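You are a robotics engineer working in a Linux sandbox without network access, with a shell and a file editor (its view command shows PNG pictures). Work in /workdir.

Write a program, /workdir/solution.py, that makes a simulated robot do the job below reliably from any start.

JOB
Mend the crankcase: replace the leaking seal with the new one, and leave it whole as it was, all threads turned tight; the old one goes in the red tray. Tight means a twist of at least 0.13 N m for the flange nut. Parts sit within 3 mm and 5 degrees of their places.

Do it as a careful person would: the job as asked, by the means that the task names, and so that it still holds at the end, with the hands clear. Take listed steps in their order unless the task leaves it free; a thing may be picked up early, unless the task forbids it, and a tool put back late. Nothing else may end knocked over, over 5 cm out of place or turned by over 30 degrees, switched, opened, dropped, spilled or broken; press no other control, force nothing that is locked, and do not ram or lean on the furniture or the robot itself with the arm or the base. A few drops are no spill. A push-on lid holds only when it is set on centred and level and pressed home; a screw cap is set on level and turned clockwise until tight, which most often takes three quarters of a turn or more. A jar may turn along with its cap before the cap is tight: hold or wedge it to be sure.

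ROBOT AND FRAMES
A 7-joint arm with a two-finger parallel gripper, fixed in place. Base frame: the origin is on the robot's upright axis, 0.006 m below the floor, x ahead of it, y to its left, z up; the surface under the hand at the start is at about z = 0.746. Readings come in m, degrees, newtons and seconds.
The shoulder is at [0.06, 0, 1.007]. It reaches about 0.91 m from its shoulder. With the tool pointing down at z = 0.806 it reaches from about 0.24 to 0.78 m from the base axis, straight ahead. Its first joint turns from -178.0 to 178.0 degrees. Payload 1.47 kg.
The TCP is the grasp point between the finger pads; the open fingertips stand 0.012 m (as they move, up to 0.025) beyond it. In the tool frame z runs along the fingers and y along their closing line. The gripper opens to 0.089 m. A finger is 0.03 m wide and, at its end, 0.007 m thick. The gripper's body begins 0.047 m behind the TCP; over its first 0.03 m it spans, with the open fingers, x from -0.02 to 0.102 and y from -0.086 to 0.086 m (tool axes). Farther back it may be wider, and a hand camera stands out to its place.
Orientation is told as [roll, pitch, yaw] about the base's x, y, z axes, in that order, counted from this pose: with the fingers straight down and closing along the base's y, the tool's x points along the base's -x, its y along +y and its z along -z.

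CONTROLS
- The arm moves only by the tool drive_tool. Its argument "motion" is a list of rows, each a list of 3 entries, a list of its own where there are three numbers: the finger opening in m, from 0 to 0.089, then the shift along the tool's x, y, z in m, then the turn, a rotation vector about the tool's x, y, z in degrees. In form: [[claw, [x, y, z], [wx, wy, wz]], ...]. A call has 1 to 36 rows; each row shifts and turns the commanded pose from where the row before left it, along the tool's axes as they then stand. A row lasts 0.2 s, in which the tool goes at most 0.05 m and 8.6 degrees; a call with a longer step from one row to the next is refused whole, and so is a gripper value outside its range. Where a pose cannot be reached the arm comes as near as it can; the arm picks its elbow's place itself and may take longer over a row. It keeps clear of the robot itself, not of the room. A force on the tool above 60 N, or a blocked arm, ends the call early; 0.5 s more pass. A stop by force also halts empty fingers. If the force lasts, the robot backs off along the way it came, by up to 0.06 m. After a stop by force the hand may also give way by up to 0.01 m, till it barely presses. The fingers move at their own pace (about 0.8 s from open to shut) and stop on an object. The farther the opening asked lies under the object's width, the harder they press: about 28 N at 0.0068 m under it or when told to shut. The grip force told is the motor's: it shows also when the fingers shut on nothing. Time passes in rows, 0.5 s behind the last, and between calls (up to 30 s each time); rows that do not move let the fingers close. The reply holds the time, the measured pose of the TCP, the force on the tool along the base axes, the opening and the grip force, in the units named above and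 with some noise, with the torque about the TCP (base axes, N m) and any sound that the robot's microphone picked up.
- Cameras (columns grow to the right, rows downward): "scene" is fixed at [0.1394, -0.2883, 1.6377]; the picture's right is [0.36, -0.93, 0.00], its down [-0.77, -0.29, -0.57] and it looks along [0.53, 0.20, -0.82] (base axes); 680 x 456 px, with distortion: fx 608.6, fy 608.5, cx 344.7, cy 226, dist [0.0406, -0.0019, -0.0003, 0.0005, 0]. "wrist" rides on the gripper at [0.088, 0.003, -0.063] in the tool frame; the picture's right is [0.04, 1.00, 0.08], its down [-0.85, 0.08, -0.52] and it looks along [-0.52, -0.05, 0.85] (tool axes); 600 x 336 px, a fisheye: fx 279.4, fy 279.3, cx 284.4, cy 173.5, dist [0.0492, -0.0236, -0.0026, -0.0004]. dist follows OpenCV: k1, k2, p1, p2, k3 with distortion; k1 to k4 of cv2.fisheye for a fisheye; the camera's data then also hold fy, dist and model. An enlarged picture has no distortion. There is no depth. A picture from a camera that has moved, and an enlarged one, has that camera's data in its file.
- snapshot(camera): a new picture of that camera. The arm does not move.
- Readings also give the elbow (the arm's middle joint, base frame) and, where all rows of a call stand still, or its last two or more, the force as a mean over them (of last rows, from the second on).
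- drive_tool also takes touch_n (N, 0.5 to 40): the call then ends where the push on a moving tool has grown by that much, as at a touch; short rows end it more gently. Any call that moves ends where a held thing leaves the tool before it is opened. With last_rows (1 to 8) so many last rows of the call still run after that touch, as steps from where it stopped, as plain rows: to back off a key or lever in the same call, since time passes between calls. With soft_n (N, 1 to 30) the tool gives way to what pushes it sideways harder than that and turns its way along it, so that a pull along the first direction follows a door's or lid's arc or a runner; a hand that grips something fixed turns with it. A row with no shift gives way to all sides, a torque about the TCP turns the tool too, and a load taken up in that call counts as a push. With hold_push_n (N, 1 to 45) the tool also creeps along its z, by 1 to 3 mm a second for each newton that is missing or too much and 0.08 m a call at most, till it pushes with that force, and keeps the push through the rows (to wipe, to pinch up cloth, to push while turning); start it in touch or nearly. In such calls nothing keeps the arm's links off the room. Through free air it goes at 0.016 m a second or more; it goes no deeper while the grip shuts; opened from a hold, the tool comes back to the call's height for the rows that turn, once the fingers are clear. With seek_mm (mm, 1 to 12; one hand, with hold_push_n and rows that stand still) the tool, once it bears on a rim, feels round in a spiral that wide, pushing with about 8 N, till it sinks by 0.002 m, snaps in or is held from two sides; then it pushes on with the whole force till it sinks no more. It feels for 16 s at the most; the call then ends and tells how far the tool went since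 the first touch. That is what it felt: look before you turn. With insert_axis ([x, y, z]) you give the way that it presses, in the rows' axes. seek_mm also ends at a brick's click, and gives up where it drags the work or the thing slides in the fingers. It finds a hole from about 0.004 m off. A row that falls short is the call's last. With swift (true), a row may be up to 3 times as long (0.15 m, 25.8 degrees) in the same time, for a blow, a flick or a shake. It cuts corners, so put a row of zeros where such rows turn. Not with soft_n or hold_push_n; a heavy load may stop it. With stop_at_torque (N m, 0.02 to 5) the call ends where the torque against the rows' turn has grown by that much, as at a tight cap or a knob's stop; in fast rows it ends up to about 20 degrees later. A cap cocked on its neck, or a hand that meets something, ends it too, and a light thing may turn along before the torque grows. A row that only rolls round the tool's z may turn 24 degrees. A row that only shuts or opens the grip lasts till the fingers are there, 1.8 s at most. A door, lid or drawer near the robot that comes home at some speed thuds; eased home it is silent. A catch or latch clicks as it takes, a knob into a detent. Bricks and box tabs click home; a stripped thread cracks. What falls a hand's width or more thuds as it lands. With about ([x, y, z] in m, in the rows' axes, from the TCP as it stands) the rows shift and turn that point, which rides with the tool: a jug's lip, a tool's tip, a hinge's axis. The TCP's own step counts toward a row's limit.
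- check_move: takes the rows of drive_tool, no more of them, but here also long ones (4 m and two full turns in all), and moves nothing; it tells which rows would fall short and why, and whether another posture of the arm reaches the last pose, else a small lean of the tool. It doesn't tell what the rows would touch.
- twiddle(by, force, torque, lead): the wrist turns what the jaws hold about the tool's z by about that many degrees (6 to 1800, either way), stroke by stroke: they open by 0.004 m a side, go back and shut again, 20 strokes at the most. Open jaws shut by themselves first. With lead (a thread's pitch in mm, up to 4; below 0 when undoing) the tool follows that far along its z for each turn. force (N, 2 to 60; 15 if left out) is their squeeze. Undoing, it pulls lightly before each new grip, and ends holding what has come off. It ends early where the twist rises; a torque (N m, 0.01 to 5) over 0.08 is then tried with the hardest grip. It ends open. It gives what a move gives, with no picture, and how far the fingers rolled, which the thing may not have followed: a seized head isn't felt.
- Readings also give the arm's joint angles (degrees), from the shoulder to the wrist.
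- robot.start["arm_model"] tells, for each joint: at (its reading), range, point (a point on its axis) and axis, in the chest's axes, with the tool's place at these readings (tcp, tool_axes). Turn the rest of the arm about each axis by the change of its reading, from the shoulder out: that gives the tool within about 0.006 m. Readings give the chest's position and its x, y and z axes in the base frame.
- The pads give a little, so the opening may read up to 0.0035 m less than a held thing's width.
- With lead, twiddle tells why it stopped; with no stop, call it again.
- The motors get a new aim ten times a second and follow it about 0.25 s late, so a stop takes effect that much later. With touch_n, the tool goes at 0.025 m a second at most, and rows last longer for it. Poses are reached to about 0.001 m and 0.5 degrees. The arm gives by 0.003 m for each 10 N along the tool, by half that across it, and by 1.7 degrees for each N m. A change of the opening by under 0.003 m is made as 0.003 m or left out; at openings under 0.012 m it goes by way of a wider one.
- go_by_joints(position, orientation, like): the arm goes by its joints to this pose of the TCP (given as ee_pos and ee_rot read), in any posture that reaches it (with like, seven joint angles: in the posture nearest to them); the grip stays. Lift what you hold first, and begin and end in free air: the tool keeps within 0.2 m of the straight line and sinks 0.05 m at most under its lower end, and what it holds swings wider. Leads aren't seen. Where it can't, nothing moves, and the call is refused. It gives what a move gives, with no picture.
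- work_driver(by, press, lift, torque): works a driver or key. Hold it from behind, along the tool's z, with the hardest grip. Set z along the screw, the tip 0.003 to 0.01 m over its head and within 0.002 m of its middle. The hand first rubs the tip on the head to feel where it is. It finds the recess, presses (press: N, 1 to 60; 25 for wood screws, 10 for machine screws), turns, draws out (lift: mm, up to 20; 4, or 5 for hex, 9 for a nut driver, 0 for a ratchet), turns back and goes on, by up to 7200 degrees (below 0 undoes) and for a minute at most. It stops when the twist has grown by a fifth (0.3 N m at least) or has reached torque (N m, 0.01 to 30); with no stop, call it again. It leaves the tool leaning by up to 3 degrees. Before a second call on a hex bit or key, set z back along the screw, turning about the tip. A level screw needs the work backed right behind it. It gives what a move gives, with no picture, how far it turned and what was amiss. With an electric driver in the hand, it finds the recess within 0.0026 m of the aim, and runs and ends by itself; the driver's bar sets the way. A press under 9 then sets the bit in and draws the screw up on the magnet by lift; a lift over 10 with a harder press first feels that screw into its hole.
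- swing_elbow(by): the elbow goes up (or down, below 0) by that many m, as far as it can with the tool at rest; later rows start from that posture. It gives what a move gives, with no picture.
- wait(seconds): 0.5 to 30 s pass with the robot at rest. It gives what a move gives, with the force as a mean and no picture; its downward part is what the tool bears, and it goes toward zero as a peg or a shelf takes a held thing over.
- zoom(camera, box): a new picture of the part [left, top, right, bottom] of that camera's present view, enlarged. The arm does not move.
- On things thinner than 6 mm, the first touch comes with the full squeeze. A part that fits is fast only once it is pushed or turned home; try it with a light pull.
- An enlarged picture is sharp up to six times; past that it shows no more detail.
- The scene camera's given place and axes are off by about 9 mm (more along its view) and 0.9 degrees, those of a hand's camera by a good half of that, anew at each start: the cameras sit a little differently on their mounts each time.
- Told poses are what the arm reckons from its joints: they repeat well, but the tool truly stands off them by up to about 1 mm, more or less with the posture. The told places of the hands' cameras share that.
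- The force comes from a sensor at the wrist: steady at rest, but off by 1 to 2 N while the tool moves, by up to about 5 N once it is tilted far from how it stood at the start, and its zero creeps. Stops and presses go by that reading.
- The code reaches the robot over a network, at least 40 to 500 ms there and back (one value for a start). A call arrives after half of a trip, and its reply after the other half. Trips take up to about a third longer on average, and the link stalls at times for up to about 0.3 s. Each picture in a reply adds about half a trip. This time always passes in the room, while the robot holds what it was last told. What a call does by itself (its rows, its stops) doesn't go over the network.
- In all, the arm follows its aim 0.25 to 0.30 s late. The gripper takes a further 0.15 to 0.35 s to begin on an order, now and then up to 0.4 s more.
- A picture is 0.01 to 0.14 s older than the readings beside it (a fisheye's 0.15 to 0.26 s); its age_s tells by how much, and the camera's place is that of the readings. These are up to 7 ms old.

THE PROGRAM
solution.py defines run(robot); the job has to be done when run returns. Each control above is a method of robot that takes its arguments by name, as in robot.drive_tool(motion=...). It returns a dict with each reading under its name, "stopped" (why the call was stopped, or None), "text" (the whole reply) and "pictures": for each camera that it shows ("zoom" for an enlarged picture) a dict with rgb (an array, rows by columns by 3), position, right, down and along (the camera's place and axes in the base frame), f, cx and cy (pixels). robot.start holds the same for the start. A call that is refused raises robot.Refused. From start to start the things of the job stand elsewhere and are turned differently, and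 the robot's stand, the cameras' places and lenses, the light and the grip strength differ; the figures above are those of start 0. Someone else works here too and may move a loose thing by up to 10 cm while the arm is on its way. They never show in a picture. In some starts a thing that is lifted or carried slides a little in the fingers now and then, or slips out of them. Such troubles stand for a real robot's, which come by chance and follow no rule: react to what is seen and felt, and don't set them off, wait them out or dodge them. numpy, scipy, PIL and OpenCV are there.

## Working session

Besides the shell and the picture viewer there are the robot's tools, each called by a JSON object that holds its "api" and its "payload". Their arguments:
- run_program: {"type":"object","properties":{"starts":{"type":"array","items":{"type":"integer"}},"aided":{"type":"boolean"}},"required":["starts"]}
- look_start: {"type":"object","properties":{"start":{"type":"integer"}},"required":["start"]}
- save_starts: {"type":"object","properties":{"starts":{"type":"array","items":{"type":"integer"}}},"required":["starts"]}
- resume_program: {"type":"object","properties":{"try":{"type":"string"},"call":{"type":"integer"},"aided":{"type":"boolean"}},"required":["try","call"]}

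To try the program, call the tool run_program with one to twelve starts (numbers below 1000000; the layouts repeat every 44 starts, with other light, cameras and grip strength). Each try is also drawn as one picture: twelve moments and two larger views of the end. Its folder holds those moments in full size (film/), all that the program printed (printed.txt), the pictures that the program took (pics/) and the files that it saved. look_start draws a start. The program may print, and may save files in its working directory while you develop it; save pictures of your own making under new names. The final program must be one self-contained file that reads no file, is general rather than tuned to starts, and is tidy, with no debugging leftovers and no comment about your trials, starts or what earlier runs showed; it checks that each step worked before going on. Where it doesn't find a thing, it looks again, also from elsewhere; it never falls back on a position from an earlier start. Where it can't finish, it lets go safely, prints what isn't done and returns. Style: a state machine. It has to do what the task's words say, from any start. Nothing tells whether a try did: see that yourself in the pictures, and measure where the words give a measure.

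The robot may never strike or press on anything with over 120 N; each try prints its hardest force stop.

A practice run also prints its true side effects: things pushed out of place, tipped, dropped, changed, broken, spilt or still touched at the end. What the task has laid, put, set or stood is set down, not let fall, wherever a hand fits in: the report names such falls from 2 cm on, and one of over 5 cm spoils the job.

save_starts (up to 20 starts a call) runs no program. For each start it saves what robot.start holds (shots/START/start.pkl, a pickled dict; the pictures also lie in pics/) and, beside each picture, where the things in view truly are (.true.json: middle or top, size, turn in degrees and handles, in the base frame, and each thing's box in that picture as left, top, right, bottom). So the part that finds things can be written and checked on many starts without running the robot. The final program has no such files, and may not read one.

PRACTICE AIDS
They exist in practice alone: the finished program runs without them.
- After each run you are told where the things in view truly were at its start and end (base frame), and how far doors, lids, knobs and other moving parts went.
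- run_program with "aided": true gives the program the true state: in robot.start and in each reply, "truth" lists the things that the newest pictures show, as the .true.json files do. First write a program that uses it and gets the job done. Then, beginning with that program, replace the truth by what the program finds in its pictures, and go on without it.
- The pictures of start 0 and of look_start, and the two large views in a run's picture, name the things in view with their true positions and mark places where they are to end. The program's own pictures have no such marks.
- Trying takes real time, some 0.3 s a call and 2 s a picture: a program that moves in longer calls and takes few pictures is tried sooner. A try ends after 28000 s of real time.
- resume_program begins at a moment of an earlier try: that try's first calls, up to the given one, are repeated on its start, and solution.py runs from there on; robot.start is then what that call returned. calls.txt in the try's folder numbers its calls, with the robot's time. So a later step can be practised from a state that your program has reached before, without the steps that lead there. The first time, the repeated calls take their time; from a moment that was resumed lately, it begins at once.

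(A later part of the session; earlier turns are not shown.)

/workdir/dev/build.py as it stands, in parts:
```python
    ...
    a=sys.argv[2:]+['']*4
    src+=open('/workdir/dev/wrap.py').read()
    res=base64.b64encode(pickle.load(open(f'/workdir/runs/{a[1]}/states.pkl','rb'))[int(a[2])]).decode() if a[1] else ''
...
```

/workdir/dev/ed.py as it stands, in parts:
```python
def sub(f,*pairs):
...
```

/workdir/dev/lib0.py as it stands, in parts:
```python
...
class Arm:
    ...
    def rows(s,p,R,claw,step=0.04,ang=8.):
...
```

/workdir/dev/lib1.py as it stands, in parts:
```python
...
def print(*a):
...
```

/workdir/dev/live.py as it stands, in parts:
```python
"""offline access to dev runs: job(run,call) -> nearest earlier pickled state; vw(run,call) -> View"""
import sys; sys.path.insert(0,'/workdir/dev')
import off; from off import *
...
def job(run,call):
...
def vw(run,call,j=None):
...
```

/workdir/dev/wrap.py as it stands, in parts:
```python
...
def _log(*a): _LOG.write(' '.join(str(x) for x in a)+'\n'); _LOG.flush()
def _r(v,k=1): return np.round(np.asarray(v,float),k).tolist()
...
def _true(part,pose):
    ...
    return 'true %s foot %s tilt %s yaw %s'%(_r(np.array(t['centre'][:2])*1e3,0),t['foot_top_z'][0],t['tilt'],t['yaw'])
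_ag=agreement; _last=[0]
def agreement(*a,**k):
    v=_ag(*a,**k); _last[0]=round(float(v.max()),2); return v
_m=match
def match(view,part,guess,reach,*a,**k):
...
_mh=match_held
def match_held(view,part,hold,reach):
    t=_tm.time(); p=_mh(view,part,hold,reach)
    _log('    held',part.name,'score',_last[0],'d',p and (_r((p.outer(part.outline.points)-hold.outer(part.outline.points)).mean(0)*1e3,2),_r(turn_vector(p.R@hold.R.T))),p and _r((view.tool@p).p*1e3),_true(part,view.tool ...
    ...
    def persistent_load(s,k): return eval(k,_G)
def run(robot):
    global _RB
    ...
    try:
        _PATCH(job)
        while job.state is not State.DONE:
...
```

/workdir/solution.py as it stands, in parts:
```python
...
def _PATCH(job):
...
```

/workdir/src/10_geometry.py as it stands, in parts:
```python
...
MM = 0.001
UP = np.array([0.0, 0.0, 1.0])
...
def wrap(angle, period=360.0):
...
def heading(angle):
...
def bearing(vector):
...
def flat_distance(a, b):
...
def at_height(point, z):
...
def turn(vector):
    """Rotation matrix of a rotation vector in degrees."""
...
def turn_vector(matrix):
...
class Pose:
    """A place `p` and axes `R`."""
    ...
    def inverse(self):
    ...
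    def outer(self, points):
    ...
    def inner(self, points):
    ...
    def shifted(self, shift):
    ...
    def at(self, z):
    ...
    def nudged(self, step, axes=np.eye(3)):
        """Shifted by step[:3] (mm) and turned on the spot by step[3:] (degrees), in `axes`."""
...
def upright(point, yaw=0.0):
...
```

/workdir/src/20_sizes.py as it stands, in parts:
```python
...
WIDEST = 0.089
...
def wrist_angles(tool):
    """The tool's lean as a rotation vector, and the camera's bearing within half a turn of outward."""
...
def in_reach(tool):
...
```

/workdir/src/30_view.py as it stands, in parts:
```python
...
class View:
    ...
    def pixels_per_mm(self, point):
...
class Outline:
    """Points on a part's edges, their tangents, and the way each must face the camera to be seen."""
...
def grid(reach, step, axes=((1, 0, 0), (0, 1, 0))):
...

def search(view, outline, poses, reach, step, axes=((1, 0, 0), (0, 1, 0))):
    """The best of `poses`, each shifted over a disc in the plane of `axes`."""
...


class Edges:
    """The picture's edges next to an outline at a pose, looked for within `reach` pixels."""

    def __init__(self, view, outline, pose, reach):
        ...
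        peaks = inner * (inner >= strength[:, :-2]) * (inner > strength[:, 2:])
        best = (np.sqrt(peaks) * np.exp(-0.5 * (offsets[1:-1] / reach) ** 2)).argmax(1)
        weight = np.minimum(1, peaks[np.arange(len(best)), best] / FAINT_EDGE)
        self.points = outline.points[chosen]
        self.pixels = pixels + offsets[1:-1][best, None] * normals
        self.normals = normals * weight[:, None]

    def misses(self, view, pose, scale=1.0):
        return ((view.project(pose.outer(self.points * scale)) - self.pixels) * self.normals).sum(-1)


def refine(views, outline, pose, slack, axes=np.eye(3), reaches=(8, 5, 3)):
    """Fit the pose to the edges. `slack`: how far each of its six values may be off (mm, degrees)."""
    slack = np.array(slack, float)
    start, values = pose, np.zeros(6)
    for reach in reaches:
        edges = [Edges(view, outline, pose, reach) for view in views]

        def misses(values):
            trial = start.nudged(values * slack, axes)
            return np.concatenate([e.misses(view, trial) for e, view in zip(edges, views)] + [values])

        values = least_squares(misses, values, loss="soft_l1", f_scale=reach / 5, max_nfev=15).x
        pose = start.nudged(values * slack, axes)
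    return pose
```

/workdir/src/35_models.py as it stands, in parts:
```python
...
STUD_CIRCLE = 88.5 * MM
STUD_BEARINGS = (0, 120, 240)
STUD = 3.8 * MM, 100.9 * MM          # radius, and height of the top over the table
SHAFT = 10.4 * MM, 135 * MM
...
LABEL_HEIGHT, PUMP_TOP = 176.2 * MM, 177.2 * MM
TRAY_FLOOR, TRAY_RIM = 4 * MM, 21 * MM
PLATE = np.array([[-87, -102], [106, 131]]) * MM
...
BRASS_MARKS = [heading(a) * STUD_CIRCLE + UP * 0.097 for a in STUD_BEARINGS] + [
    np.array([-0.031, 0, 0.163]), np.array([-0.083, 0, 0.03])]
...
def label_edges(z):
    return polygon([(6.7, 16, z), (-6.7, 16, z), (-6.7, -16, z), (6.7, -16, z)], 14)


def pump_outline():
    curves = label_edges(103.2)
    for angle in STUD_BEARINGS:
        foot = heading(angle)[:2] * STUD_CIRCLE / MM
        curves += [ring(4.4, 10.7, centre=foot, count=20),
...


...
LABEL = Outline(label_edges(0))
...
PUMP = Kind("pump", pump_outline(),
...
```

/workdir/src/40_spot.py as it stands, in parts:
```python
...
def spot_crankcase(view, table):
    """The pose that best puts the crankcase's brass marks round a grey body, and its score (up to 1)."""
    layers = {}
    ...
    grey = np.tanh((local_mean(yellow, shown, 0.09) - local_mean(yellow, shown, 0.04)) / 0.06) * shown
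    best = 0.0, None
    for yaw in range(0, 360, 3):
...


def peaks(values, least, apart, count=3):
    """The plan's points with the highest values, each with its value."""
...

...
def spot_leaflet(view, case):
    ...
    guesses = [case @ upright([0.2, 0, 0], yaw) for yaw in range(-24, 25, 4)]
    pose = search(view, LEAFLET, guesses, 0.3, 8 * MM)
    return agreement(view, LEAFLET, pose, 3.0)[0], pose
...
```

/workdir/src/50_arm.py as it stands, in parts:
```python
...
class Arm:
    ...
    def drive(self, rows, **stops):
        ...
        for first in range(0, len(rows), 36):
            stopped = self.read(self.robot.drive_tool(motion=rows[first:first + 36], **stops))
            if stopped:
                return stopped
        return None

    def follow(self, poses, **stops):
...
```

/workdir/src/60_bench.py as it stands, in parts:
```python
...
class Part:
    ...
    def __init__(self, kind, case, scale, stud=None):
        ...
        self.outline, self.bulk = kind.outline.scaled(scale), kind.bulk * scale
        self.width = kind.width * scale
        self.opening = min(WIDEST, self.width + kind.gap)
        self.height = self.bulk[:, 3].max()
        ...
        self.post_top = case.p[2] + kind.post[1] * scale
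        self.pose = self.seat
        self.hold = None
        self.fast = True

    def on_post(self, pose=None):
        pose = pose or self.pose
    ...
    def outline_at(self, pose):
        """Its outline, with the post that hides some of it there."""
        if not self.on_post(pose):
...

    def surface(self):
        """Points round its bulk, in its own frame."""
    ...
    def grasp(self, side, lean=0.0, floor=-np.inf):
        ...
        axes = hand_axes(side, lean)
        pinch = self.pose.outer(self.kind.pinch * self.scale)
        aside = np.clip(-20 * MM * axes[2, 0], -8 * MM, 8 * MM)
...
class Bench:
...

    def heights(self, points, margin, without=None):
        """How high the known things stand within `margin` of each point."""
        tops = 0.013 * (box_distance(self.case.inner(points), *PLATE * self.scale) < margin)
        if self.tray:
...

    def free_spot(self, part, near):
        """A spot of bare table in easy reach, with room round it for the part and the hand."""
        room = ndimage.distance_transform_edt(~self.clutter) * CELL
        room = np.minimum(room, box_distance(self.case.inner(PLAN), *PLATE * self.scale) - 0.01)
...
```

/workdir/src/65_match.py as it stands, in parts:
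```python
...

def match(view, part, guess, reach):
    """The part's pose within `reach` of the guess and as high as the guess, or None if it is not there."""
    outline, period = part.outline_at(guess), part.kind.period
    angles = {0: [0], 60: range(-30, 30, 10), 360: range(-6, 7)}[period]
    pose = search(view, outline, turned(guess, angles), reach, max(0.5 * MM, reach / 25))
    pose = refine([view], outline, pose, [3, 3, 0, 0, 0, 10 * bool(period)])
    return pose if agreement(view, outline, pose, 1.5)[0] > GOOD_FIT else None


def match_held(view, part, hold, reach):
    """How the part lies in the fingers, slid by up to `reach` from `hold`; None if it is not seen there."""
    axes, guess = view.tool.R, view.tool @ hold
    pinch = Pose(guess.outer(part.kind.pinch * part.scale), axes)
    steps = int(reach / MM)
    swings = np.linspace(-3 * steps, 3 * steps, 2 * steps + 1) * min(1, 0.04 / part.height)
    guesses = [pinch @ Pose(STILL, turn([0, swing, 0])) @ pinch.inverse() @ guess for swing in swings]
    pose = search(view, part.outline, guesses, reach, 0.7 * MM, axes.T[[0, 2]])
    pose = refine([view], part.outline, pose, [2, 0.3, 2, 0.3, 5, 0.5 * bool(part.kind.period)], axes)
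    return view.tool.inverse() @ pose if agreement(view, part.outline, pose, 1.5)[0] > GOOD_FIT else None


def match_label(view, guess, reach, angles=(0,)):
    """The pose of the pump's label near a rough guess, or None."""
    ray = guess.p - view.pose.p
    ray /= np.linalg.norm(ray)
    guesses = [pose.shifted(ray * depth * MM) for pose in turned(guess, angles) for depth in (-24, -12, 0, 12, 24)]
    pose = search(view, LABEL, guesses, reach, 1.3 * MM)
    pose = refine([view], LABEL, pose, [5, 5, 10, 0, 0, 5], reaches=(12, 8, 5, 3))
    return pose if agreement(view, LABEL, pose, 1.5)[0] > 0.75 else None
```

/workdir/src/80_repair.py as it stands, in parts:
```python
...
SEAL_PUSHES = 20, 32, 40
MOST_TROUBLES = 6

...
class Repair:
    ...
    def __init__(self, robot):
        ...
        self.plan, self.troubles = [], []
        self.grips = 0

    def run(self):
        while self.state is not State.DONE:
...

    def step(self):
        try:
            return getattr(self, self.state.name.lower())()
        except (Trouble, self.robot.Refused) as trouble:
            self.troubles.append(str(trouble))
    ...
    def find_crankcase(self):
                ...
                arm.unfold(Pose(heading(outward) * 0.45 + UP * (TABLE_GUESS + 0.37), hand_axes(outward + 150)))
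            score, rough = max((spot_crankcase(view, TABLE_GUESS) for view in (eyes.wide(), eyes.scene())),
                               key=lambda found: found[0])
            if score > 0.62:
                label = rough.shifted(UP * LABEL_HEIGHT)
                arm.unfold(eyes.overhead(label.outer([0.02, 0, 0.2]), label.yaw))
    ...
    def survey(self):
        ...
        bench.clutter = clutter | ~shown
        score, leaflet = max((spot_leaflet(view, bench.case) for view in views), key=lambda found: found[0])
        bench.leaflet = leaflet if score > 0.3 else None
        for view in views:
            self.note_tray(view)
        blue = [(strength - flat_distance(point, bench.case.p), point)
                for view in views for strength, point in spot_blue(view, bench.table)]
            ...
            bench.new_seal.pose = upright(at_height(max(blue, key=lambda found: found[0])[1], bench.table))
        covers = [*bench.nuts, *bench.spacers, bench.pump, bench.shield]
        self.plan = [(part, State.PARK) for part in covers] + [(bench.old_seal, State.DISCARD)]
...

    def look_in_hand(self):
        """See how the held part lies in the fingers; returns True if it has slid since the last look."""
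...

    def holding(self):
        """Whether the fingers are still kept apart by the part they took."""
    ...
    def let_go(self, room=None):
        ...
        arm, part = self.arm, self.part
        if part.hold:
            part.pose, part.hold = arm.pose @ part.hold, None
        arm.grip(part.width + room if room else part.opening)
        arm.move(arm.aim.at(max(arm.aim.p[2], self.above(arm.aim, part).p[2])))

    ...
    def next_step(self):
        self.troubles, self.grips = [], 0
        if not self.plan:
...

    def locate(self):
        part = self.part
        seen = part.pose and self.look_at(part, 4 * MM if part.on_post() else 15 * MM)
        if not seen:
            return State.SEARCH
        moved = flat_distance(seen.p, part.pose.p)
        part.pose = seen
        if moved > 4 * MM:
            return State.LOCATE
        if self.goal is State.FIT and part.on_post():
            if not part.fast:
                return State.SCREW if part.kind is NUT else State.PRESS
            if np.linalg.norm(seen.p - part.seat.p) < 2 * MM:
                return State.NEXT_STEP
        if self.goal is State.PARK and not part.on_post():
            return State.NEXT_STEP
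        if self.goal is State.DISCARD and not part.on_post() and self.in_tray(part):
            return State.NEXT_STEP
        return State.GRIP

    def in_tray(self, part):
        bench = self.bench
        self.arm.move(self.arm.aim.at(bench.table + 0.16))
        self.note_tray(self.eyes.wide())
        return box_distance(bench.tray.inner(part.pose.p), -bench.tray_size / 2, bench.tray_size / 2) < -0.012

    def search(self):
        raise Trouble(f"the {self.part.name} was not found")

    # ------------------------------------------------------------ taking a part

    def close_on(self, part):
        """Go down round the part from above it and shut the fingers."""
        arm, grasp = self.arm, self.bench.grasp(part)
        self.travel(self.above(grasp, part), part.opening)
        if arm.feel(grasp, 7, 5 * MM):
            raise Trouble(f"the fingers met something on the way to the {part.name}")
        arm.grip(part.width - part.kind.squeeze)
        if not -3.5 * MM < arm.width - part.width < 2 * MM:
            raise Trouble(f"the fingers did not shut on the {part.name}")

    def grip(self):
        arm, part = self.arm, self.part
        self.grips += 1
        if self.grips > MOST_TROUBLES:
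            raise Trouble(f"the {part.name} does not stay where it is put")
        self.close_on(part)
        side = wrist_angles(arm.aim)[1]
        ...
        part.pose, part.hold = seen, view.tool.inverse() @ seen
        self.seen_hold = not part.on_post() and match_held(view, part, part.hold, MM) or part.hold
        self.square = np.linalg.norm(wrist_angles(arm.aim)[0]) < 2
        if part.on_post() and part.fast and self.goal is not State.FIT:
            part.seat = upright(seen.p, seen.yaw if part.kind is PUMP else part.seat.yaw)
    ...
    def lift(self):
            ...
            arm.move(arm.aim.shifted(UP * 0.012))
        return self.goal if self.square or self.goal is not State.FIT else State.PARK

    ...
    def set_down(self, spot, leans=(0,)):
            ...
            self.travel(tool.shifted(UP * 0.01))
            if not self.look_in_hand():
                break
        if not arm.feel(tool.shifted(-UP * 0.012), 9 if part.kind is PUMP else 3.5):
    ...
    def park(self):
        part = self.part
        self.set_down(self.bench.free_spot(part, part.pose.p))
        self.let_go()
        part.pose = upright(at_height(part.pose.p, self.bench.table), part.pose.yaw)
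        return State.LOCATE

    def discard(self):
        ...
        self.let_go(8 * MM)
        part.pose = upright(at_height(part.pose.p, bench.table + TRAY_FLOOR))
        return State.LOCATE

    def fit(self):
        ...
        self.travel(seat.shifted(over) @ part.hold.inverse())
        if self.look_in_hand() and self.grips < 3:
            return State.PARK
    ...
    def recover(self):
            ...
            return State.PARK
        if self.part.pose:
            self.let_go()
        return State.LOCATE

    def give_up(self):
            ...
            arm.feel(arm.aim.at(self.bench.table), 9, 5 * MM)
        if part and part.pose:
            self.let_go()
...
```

View /workdir/view/m.png

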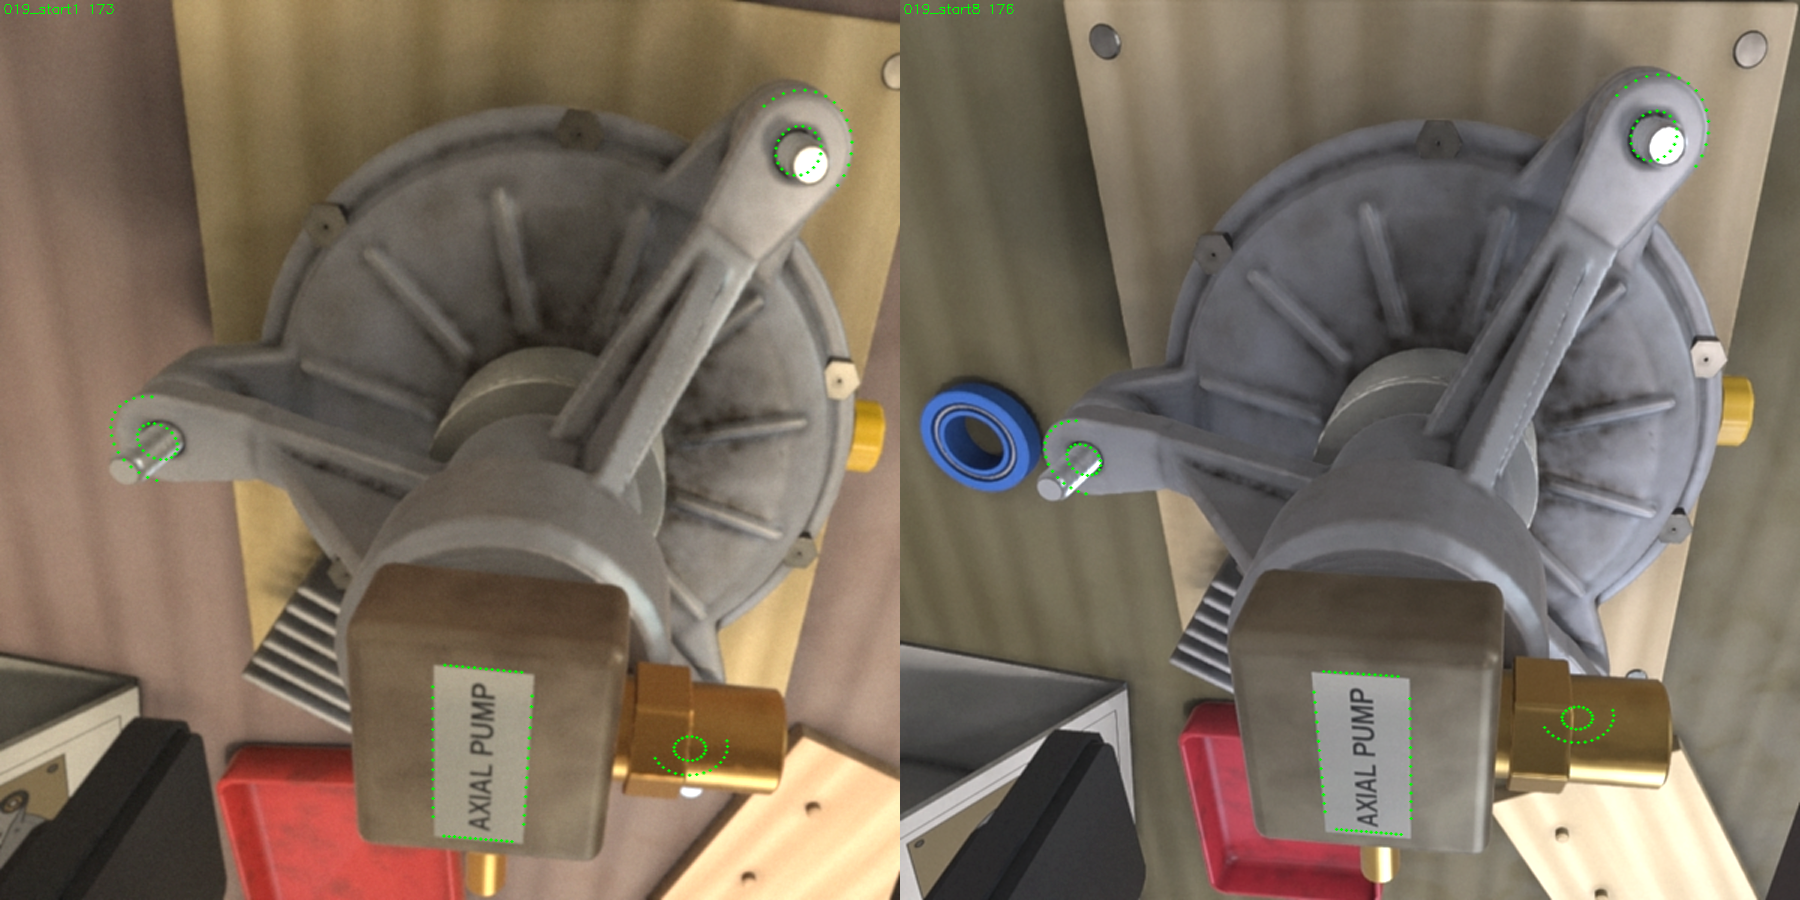

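```bash
cd /workdir && cp -r src /tmp/src_019 && cat > /tmp/e.py <<'EOF'
import sys; sys.path.insert(0,'/workdir/dev')
from ed import sub
sub('30_view.py',
 ('def search(view','class Edges'), '''def search(view, outline, poses, shifts, step, count=3):
    """The best few of `poses` with `shifts` (a grid of that step), no two of them side by side."""
    blur = round(max(1.0, 0.6 * step / MM * view.pixels_per_mm(poses[0].p)), 1)
    sparse = Outline([(outline.points[::2], outline.tangents[::2], outline.facing[::2])], outline.posts)
    batches = np.array_split(shifts, 1 + len(shifts) // 500)
    scores = np.array([np.concatenate([agreement(view, sparse, pose, blur, batch) for batch in batches])
                       for pose in poses])
    places = np.array([pose.p + shifts for pose in poses])
    found = []
    for _ in range(count):
        which, where = np.unravel_index(scores.argmax(), scores.shape)
        found.append(poses[which].shifted(shifts[where]))
        scores[np.linalg.norm(places - found[-1].p, axis=-1) < 2.5 * step] = -1
    return found


''',
 'def misses(self, view, pose, scale=1.0):','def misses(self, view, pose):',
 'self.points * scale)) - self.pixels','self.points)) - self.pixels',
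 '''    """Fit the pose to the edges. `slack`: how far each of its six values may be off (mm, degrees)."""
''','''    """Fit the pose to the edges; returns how well it then agrees with them, and the pose.

    `slack` tells how far each of the pose's six values may be off (mm, degrees).
    """
''',
 '''        pose = start.nudged(values * slack, axes)
    return pose
''','''        pose = start.nudged(values * slack, axes)
    return agreement(view, outline, pose, 1.5)[0], pose


def best(rated, least=-np.inf):
    """The thing with the highest score among (score, thing) pairs, or None if none scores over `least`."""
    return max([(least, None), *rated], key=lambda pair: pair[0])[1]
''',
 'def refine(views, outline','def refine(view, outline',
 'edges = [Edges(view, outline, pose, reach) for view in views]','edges = Edges(view, outline, pose, reach)',
 '''            trial = start.nudged(values * slack, axes)
            return np.concatenate([e.misses(view, trial) for e, view in zip(edges, views)] + [values])
''','''            return np.concatenate([edges.misses(view, start.nudged(values * slack, axes)), values])
''',
 '''        best = (np.sqrt(peaks)''','''        chosen_peak = (np.sqrt(peaks)''',
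 'peaks[np.arange(len(best)), best]','peaks[np.arange(len(peaks)), chosen_peak]',
 'offsets[1:-1][best, None]','offsets[1:-1][chosen_peak, None]')
sub('35_models.py',
 '[(6.7, 16, z), (-6.7, 16, z), (-6.7, -16, z), (6.7, -16, z)]','[(6.8, 16.15, z), (-6.8, 16.15, z), (-6.8, -16.15, z), (6.8, -16.15, z)]',
 '''def pump_outline():
''','''def pump_outline():
    """The label, and the two feet that the camera sees from the side at which the pump is gripped."""
''',
 '''    for angle in STUD_BEARINGS:
        foot''','''    for angle in (0, 240):
        foot''',
 'TRAY_FLOOR, TRAY_RIM = 4 * MM, 21 * MM','TRAY_FLOOR, TRAY_RIM, PLATE_TOP = 4 * MM, 21 * MM, 12 * MM\nDOME = np.array([(25, 62), (68, 56), (75, 48)]) * MM      # radii and heights of the casting\'s top')
sub('40_spot.py',
 'pose = search(view, LEAFLET, guesses, 0.3, 8 * MM)','pose = search(view, LEAFLET, guesses, grid(0.3, 8 * MM), 8 * MM)[0]',
 ('    best = 0.0, None','def peaks'),'''    rated = []
    for yaw in range(-180, 180, 3):
        score = 2 * grey
        for mark in BRASS_MARKS:
            score += np.roll(layers[mark[2]], -np.round(turn(UP * yaw) @ mark / CELL).astype(int)[:2], (0, 1))
        cell = np.unravel_index(score.argmax(), score.shape)
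        rated.append((score[cell] / (2 + len(BRASS_MARKS)), upright(at_height(PLAN[cell], table), yaw)))
    return rated


''',
 '''"""The pose that best puts the crankcase's brass marks round a grey body, and its score (up to 1)."""''',
 '''"""Poses that put the crankcase's brass marks round a grey body, each with its score (up to 1)."""''')
sub('65_match.py',('def match(view',None),'''def match(view, part, guess, reach):
    """The part's pose within `reach` of the guess and as high as the guess, or None if it is not there."""
    outline, period = part.outline_at(guess), part.kind.period
    angles = {0: [0], 60: range(-30, 30, 10), 360: range(-6, 7)}[period]
    step = max(0.5 * MM, reach / 25)
    return best((refine(view, outline, pose, [3, 3, 0, 0, 0, 10 * bool(period)])
                 for pose in search(view, outline, turned(guess, angles), grid(reach, step), step)), GOOD_FIT)


def match_on_post(view, part):
    """The part's pose anywhere along its post, or None."""
    period = part.kind.period
    rises = np.arange(-MM, part.post_top - part.seat.p[2], 0.5 * MM)
    shifts = (rises[:, None, None] * UP + grid(0.5 * MM, 0.5 * MM)).reshape(-1, 3)
    guesses = turned(part.seat, range(0, 60, 10) if period == 60 else [0])
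    return best((refine(view, part.outline_at(pose), pose, [1, 1, 0, 0, 0, 10 * bool(period)])
                 for pose in search(view, part.outline, guesses, shifts, 0.5 * MM)), GOOD_FIT)


def match_anywhere(view, part, places, step):
    """Scores and poses of what looks most like the part, standing at any of the places."""
    period = part.kind.period
    guesses = turned(upright(places[0]), {0: [0], 60: range(0, 60, 20), 360: range(0, 360, 4)}[period])
    return [refine(view, part.outline, pose, [3, 3, 0, 0, 0, 10 * bool(period)], reaches=(5, 3, 2))
            for pose in search(view, part.outline, guesses, places - places[0], step, 12)]


def match_held(view, part, reach):
    """How the part lies in the fingers, slid by up to `reach`; None if it is not seen there.

    One view does not tell the distance well, so a slide is taken to have gone along the fingers.
    """
    axes, guess = view.tool.R, view.tool @ part.hold
    pinch = Pose(guess.outer(part.pinch), axes)
    steps = int(reach / MM)
    swings = np.linspace(-3 * steps, 3 * steps, 2 * steps + 1) * min(1, 0.04 / part.height)
    guesses = [pinch @ Pose(STILL, turn([0, swing, 0])) @ pinch.inverse() @ guess for swing in swings]
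    guesses = search(view, part.outline, guesses, grid(reach, 0.7 * MM, axes.T[[0, 2]]), 0.7 * MM)
    slack = [2, 0.3, 2, 0.3, 5, 0.5 * bool(part.kind.period)]
    pose = best((refine(view, part.outline, pose, slack, axes) for pose in guesses), GOOD_FIT)
    if not pose:
        return None
    ray = pose.outer(part.pinch) - view.pose.p
    return view.tool.inverse() @ pose.shifted(-ray * pinch.inner(pose.outer(part.pinch))[0] / (ray @ axes[:, 0]))


def match_label(view, guess, reach, angles=(0,)):
    """The pose of the pump's label near a rough guess, or None."""
    ray = guess.p - view.pose.p
    ray /= np.linalg.norm(ray)
    shifts = grid(reach, 1.3 * MM)
    guesses = [pose for depth in (-24, -12, 0, 12, 24)
               for pose in search(view, LABEL, turned(guess.shifted(ray * depth * MM), angles), shifts, 1.3 * MM)]
    return best((refine(view, LABEL, pose, [5, 5, 10, 0, 0, 5], reaches=(12, 8, 5, 3)) for pose in guesses), 0.85)


''')
sub('60_bench.py',
 '        self.width = kind.width * scale\n','        self.width, self.pinch = kind.width * scale, kind.pinch * scale\n',
 '        self.pose = self.seat\n','''        self.posts = [(case.outer((heading(angle) * out + UP * top) * scale), radius * scale + 0.2 * MM)
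                      for angle, out, (radius, top) in [(0, 0, SHAFT)] + [(a, STUD_CIRCLE, STUD) for a in STUD_BEARINGS]]
        self.pose = self.seat
''',
 ('        """Its outline, with the post','    def surface'),'''        """Its outline, with the shaft and the studs that hide some of it there."""
        if not self.on_post(pose):
            return self.outline
        posts = [(*pose.inner(tip)[:2], radius, 0, pose.inner(tip)[2]) for tip, radius in self.posts]
        return Outline([(self.outline.points, self.outline.tangents, self.outline.facing)],
                       [*self.outline.posts, *posts])

''',
 'pinch = self.pose.outer(self.kind.pinch * self.scale)','pinch = self.pose.outer(self.pinch)',
 '    def heights(self','''    def in_tray(self, points, margin=0.0):
        return box_distance(self.tray.inner(points), -self.tray_size / 2, self.tray_size / 2) < -margin

    def ground(self, points):
        """The points let down on the table, the tray's floor, the crankcase's plate or its casting."""
        local = self.case.inner(points) / self.scale
        tops = np.maximum(PLATE_TOP * (box_distance(local, *PLATE) < 0),
                          np.interp(np.linalg.norm(local[..., :2], axis=-1), *DOME.T, right=0)) * self.scale
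        if self.tray:
            tops = np.maximum(tops, TRAY_FLOOR * self.in_tray(points))
        return points + (self.table + tops - points[..., 2])[..., None] * UP

    def heights(self''',
 'tops = 0.013 * (box','tops = PLATE_TOP * self.scale * (box',
 ('    def free_spot','        room = ndimage'),'''    def free_spot(self, part):
        """A spot of bare table in easy reach, with room round it for the part and the hand."""
        near = heading(bearing(self.case.p)) * 0.47
''')
sub('50_arm.py',
 '''            stopped = self.read(self.robot.drive_tool(motion=rows[first:first + 36], **stops))
''','''            stopped = self.read(self.robot.drive_tool(motion=rows[first:first + 36], **stops))
            if stopped and "left the tool" in stopped:
                self.aim = self.pose
                raise Trouble("the part slipped out of the fingers")
''')
sub('80_repair.py',
 'MOST_TROUBLES = 6','MOST_TROUBLES, MOST_STATES = 8, 60       # in one step of the plan',
 '''        self.grips = 0

    def run''','''        self.visited = []

    def run''',
 '''    def step(self):
        try:
''','''    def step(self):
        self.visited.append(self.state)
        try:
''',
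 ('            score, rough = max(','                label = rough'),'''            rough = best(spot_crankcase(eyes.wide(), TABLE_GUESS) + spot_crankcase(eyes.scene(), TABLE_GUESS), 0.62)
            if rough:
''',
 ('        score, leaflet = max(','        for view in views:'),'''        bench.leaflet = best((spot_leaflet(view, bench.case) for view in views), 0.3)
''',
 ('        blue = [(','        covers ='),'''        blue = best((strength - flat_distance(point, bench.case.p), point)
                    for view in views for strength, point in spot_blue(view, bench.table))
        bench.new_seal.pose = upright(bench.ground(bench.free_spot(bench.new_seal) if blue is None else blue))
''',
 ('    def look_in_hand','    def holding'),'''    def look_in_hand(self, enough):
        """See how the held part lies in the fingers; notes it and returns True if it has slid by `enough`."""
        part = self.part
        points = part.hold.outer(part.outline.points)
        view = self.eyes.close_up(self.arm.pose.outer(points), 6 * MM)
        seen = match_held(view, part, 2 * MM) or match_held(view, part, 8 * MM)
        if not seen:
            raise Trouble(f"the {part.name} is no longer seen in the fingers")
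        if np.linalg.norm(seen.outer(part.outline.points) - points, axis=1).mean() < enough:
            return False
        part.hold = seen
        return True

''',
 '''        if part.hold:
            part.pose, part.hold = arm.pose @ part.hold, None
''','''        if part.hold:
            pose, part.hold = arm.pose @ part.hold, None
            part.pose = upright(pose.p if part.on_post(pose) else self.bench.ground(pose.p), pose.yaw)
''',
 'self.troubles, self.grips = [], 0','self.troubles, self.visited = [], []',
 ('    def locate(self)','    # ------------------------------------------------------------ taking'),'''    def locate(self):
        part = self.part
        if len(self.visited) > MOST_STATES:
            self.troubles.append(f"the {part.name} does not stay where it is put")
            return State.GIVE_UP
        seen = self.look_at(part, 4 * MM if part.on_post() else 15 * MM)
        if not seen:
            return State.SEARCH
        moved = flat_distance(seen.p, part.pose.p)
        part.pose = seen
        if moved > 4 * MM:
            return State.LOCATE
        if self.goal is State.FIT and part.on_post():
            if not part.fast and part.kind in (NUT, NEW_SEAL):
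                return State.SCREW if part.kind is NUT else State.PRESS
            if np.linalg.norm(seen.p - part.seat.p) < 2 * MM:
                return State.NEXT_STEP
        if self.goal is State.PARK and not part.on_post():
            return State.NEXT_STEP
        if self.goal is State.DISCARD and not part.on_post():
            self.arm.move(self.arm.aim.at(self.bench.table + 0.16))
            if self.note_tray(self.eyes.wide()) and self.bench.in_tray(part.pose.p, 0.012):
                return State.NEXT_STEP
        return State.GRIP

    def search(self):
        """Look for a part that is not where it was left: along its post, then from above in wider circles."""
        bench, eyes, part = self.bench, self.eyes, self.part
        lost = part.pose.p
        if flat_distance(lost, part.seat.p) < 0.02:
            part.pose = part.seat
            self.travel(self.above(bench.grasp(part), part).shifted(UP * 0.02), part.opening)
            seen = match_on_post(eyes.close_up(part.seat.outer(part.surface()), part.post_top - part.seat.p[2]), part)
            if seen:
                part.pose = seen
                return State.LOCATE
        step = 3 * MM if part.kind is PUMP else 1.5 * MM
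        for offset in [STILL] + [heading(angle) * out for out in (0.1, 0.22) for angle in range(0, 360, 60)]:
            middle = bench.ground(lost + offset)
            tools = [eyes.overhead(at_height(middle, bench.table + 0.26 + part.height) - heading(bearing(middle)) * back,
                                   bearing(middle) + side, lean)
                     for back, side, lean in ((0, 0, 20), (0, 140, 20), (0.1, 0, 40), (0.2, 0, 55))]
            for tool in [tool for tool in tools if in_reach(tool)][:1]:
                self.travel(tool, WIDEST)
                places = bench.ground(middle + grid(0.115, step))
                for other in bench.standing(part):
                    places = places[np.linalg.norm(places - other.pose.p, axis=1) > 8 * MM]
                seen = best(match_anywhere(eyes.close_up(places, part.radius), part, places, step), GOOD_FIT)
                if seen:
                    part.pose = seen
                    return State.LOCATE
        raise Trouble(f"the {part.name} was not found")

''',
 ('        self.grips += 1','        self.close_on(part)'),'',
 ('        self.seen_hold = not','        if part.on_post() and part.fast'),'''        part.square = np.linalg.norm(wrist_angles(arm.aim)[0]) < 2
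''',
 'self.goal if self.square or','self.goal if part.square or',
 'if not self.look_in_hand():','if not self.look_in_hand(2.5 * MM):',
 '''        self.set_down(self.bench.free_spot(part, part.pose.p))
        self.let_go()
        part.pose = upright(at_height(part.pose.p, self.bench.table), part.pose.yaw)
''','''        self.set_down(self.bench.free_spot(part))
        self.let_go()
''',
 '''        part.pose = upright(at_height(part.pose.p, bench.table + TRAY_FLOOR))
''','',
 'if self.look_in_hand() and self.grips < 3:','if self.look_in_hand(0.9 * MM) and self.visited.count(State.FIT) < 3:',
 '            self.look_in_hand()\n','            self.look_in_hand(0.9 * MM)\n',
 '''        if self.part.pose:
            self.let_go()
        return State.LOCATE''','''        self.let_go()
        return State.LOCATE''',
 'if part and part.pose:','if part:')
sub('60_bench.py','''        self.fast = True

    def on_post''','''        self.fast = self.square = True

    def on_post''')
s=open('/workdir/dev/wrap.py').read()
s=s.replace('''def match_held(view,part,hold,reach):
    t=_tm.time(); p=_mh(view,part,hold,reach)''','''def match_held(view,part,reach):
    t=_tm.time(); hold=part.hold; p=_mh(view,part,reach)''')
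s=s.replace('''_ag=agreement; _last=[0]
def agreement(*a,**k):
    v=_ag(*a,**k); _last[0]=round(float(v.max()),2); return v
''','''_be=best; _last=[0]
def best(rated,*a):
    rated=list(rated); _last[0]=sorted((round(float(r[0]),2) for r in rated),reverse=True)[:1]; return _be(rated,*a)
_ma=match_anywhere
def match_anywhere(view,part,*a):
    t=_tm.time(); r=sorted(_ma(view,part,*a),key=lambda r:-r[0])
    _log('    anywhere',part.name,[(round(float(s),2),_r(p.p*1e3,0)) for s,p in r[:3]],_true(part,r[0][1]),'(%.1fs)'%(_tm.time()-t)); return r
_mp=match_on_post
def match_on_post(view,part):
    p=_mp(view,part); _log('    on_post',part.name,_last[0],p and _r((p.p-part.seat.p)*1e3),_true(part,part.seat)); return p
''')
open('/workdir/dev/wrap.py','w').write(s)
EOF
python3 /tmp/e.py && cat > /tmp/t.py <<'EOF'
import sys,time; sys.path.insert(0,'/workdir/dev')
from live import *
for run,c in (('019_start0',8),('019_start0',16),('019_start0',23),('019_start1',8),('019_start8',8)):
    j=job(run,c); v=vw(run,c,j); t=time.time(); q=match_label(v,j.label,0.028); print(run,c,q.p.round(4),agreement(v,LABEL,q,1.5),time.time()-t)
def fresh(j,P,stud=None):
    Q=Part(P.kind,j.bench.case,j.bench.scale,stud); Q.pose,Q.hold=P.pose,P.hold; return Q
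for run,c in (('019_start1',173),('019_start8',176)):
    j=job(run,c); v=vw(run,c,j); P=fresh(j,j.bench.pump); q=match(v,P,P.pose,4*MM); print(((q.p-P.pose.p)*1e3).round(2),q.yaw-P.pose.yaw,agreement(v,P.outline_at(q),q,1.5))
for run in ('019_start1','019_start8','019_start20'):
    L=open(f'/workdir/runs/{run}/log.txt').read().split('\n')
    for a,b in zip(L,L[1:]):
        if b.startswith('    held') and 'zoom' in a:
            c=int(a.split()[0][1:]); j=job(run,c); v=vw(run,c,j); P=fresh(j,j.part); h=match_held(v,P,2*MM)
            print(run,c,P.name,h and ((h.outer(P.pinch)-P.hold.outer(P.pinch))*1e3).round(2),h and turn_vector(h.R@P.hold.R.T).round(1),h and np.linalg.norm(h.outer(P.outline.points)-P.hold.outer(P.outline.points),axis=1).mean().round(5))
EOF
python3 /tmp/t.py
```

```text
019_start0 8 [ 0.6248 -0.1918  0.9233] [0.98778489] 0.577275276184082
019_start0 16 [ 0.6247 -0.1913  0.9232] [0.9878002] 0.5010623931884766
019_start0 23 [ 0.6176 -0.1859  0.9234] [0.98714658] 0.4929535388946533
019_start1 8 [ 0.5613 -0.1794  0.9005] [0.98088102] 0.4582960605621338
019_start8 8 [0.5799 0.0795 0.9396] [0.98208968] 0.4959573745727539
[-0.08  0.22  0.  ] -0.20643035134146182 [0.83194811]
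[0.06 0.4  0.  ] -0.3128106046150627 [0.8645645]
019_start1 59 nut [ 0.   -0.06  0.13] [-0.  -0.5 -7.2] 0.00078
019_start1 61 nut [ 0.   -0.03  0.14] [-0.  -0.4 -7.6] 0.00082
019_start1 87 nut [ 0.   -0.   -0.35] [-0.4 -0.3  7.6] 0.00089
019_start1 89 nut [-0.   -0.03 -0.32] [-0.4 -0.4  8.1] 0.00092
019_start1 114 nut [-0.    0.04 -0.08] [-0.1 -0.   4.3] 0.00047
019_start1 116 nut [ 0.    0.01 -0.07] [-0.1  0.   4.8] 0.00052
019_start1 130 spacer [ 0.   -0.04 -0.23] [ 0. -2. -0.] 0.00029
019_start1 132 spacer [ 0.   -0.03 -0.18] [ 0.2 -1.8 -0. ] 0.00025
019_start1 147 spacer [-0.   -0.06 -0.06] [ 0.4 -1.8  0. ] 0.00021
019_start1 149 spacer [-0.   -0.08 -0.04] [ 0.4 -1.8  0. ] 0.00021
019_start1 164 spacer [-0.   -0.01 -0.07] [-0.  -1.1 -0. ] 0.00014
019_start1 166 spacer [-0.   -0.   -0.06] [-0.  -1.1  0. ] 0.00013
019_start8 59 nut [-0.   -0.12 -1.28] [-0.1 -0.3  0.1] 0.00128
019_start8 61 nut [ 0.  -0.1 -1.3] [-0.1 -0.3  0.1] 0.0013
019_start8 87 nut [ 0.    0.06 -1.33] [ 1.   0.1 -3.4] 0.00139
019_start8 89 nut [ 0.    0.06 -1.31] [ 1.1  0.1 -3.4] 0.00137
019_start8 117 nut [-0.   -0.05 -0.91] [ 0.  -0.5 -5.8] 0.00113
019_start8 119 nut [ 0.   -0.05 -0.88] [ 0.  -0.4 -5.8] 0.00111
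019_start8 133 spacer [-0.   -0.06 -0.19] [-0.  -1.4  0. ] 0.00024
019_start8 135 spacer [ 0.   -0.02 -0.22] [-0.1 -1.4  0. ] 0.00025
019_start8 150 spacer [ 0.    0.07 -0.18] [ 0.6 -1.6  0. ] 0.00027
019_start8 152 spacer [-0.    0.07 -0.18] [ 0.6 -1.6  0. ] 0.00027
019_start8 167 spacer [-0.    0.13 -0.2 ] [ 1.1 -1.5 -0. ] 0.00032
019_start8 169 spacer [ 0.    0.13 -0.21] [ 1.  -1.6  0. ] 0.00033
019_start20 59 nut [ 0.   -0.09 -0.33] [-0.3 -0.  -5. ] 0.00066
019_start20 61 nut [-0.   -0.08 -0.33] [-0.4  0.  -5. ] 0.00066
019_start20 87 nut [-0.    0.   -1.59] [ 0.2  0.  -2.5] 0.00162
019_start20 89 nut [ 0.    0.   -1.57] [ 0.3  0.1 -2.6] 0.0016
```

```bash
cd /workdir && python3 - <<'EOF'
s=open('dev/wrap.py').read()
s=s.replace("def run(robot):","""def _refresh(job):
    B=job.bench
    if not B: return
    N=Bench(B.case,B.scale)
    for o,n in zip(B.parts,N.parts):
        keep={k:v for k,v in vars(o).items() if k in('pose','hold','fast','seat','square')}
        vars(o).update({**vars(n),**keep})
    for k,v in vars(N).items(): vars(B).setdefault(k,v)
    vars(job).setdefault('visited',[])
def run(robot):""").replace("        _PATCH(job)","        _refresh(job); _PATCH(job)")
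open('dev/wrap.py','w').write(s)
EOF
python3 dev/build.py dev "len(job.troubles)>1" 019_start1 171
```

```text
(no output)
```

{"api": "resume_program", "payload": {"try": "runs/019_start1", "call": 171, "aided": true}}

```text
start 1: the program ran to its end; ended at 823 s after 85 calls; force stops 0; side effects: none; picture: runs/020_start1/film.png
truly, at the start (base frame, m): splash shield middle [0.566, -0.18, 0.812], turned -101.0 degrees; three-legged pump middle [0.587, -0.184, 0.857], turned -101.0 degrees; steel spacer middle [0.651, -0.196, 0.82], turned -101.0 degrees; steel spacer middle [0.537, -0.098, 0.82], turned -101.0 degrees; steel spacer middle [0.509, -0.246, 0.82], turned -101.0 degrees; new seal middle [0.714, -0.316, 0.741], turned -168.0 degrees; flange nut middle [0.651, -0.196, 0.829], turned -101.0 degrees; flange nut middle [0.537, -0.098, 0.829], turned -101.0 degrees; flange nut middle [0.509, -0.246, 0.829], turned -101.0 degrees; red tray top [0.681, 0.024, 0.739], turned -97.0 degrees; peg board middle [0.499, 0.055, 0.742], turned -124.0 degrees
truly, at the end (base frame, m): splash shield middle [0.556, 0.208, 0.746], turned -90.0 degrees; three-legged pump middle [0.381, -0.566, 0.786], turned -90.0 degrees; steel spacer middle [0.487, -0.389, 0.738], turned -105.0 degrees; steel spacer middle [0.617, 0.15, 0.738], turned -106.0 degrees; steel spacer middle [0.38, -0.361, 0.738], turned -89.0 degrees; new seal middle [0.566, -0.18, 0.814], turned -148.0 degrees; flange nut middle [0.548, -0.383, 0.74], turned 152.0 degrees; flange nut middle [0.395, -0.03, 0.74], turned 148.0 degrees; flange nut middle [0.441, -0.344, 0.74], turned 180.0 degrees; leaking seal middle [0.681, 0.025, 0.745], turned -105.0 degrees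; red tray top [0.681, 0.024, 0.739], turned -97.0 degrees; red tray middle [0.681, 0.024, 0.745], turned -97.0 degrees; peg board middle [0.499, 0.055, 0.742], turned -124.0 degrees; engine flywheel middle [0.774, -0.484, 0.755], turned -138.0 degrees; leaflet middle [0.907, 0.108, 0.875], turned -108.0 degrees
trouble 247 PRESS the new seal does not go home
trouble 256 PRESS the new seal does not go home
```

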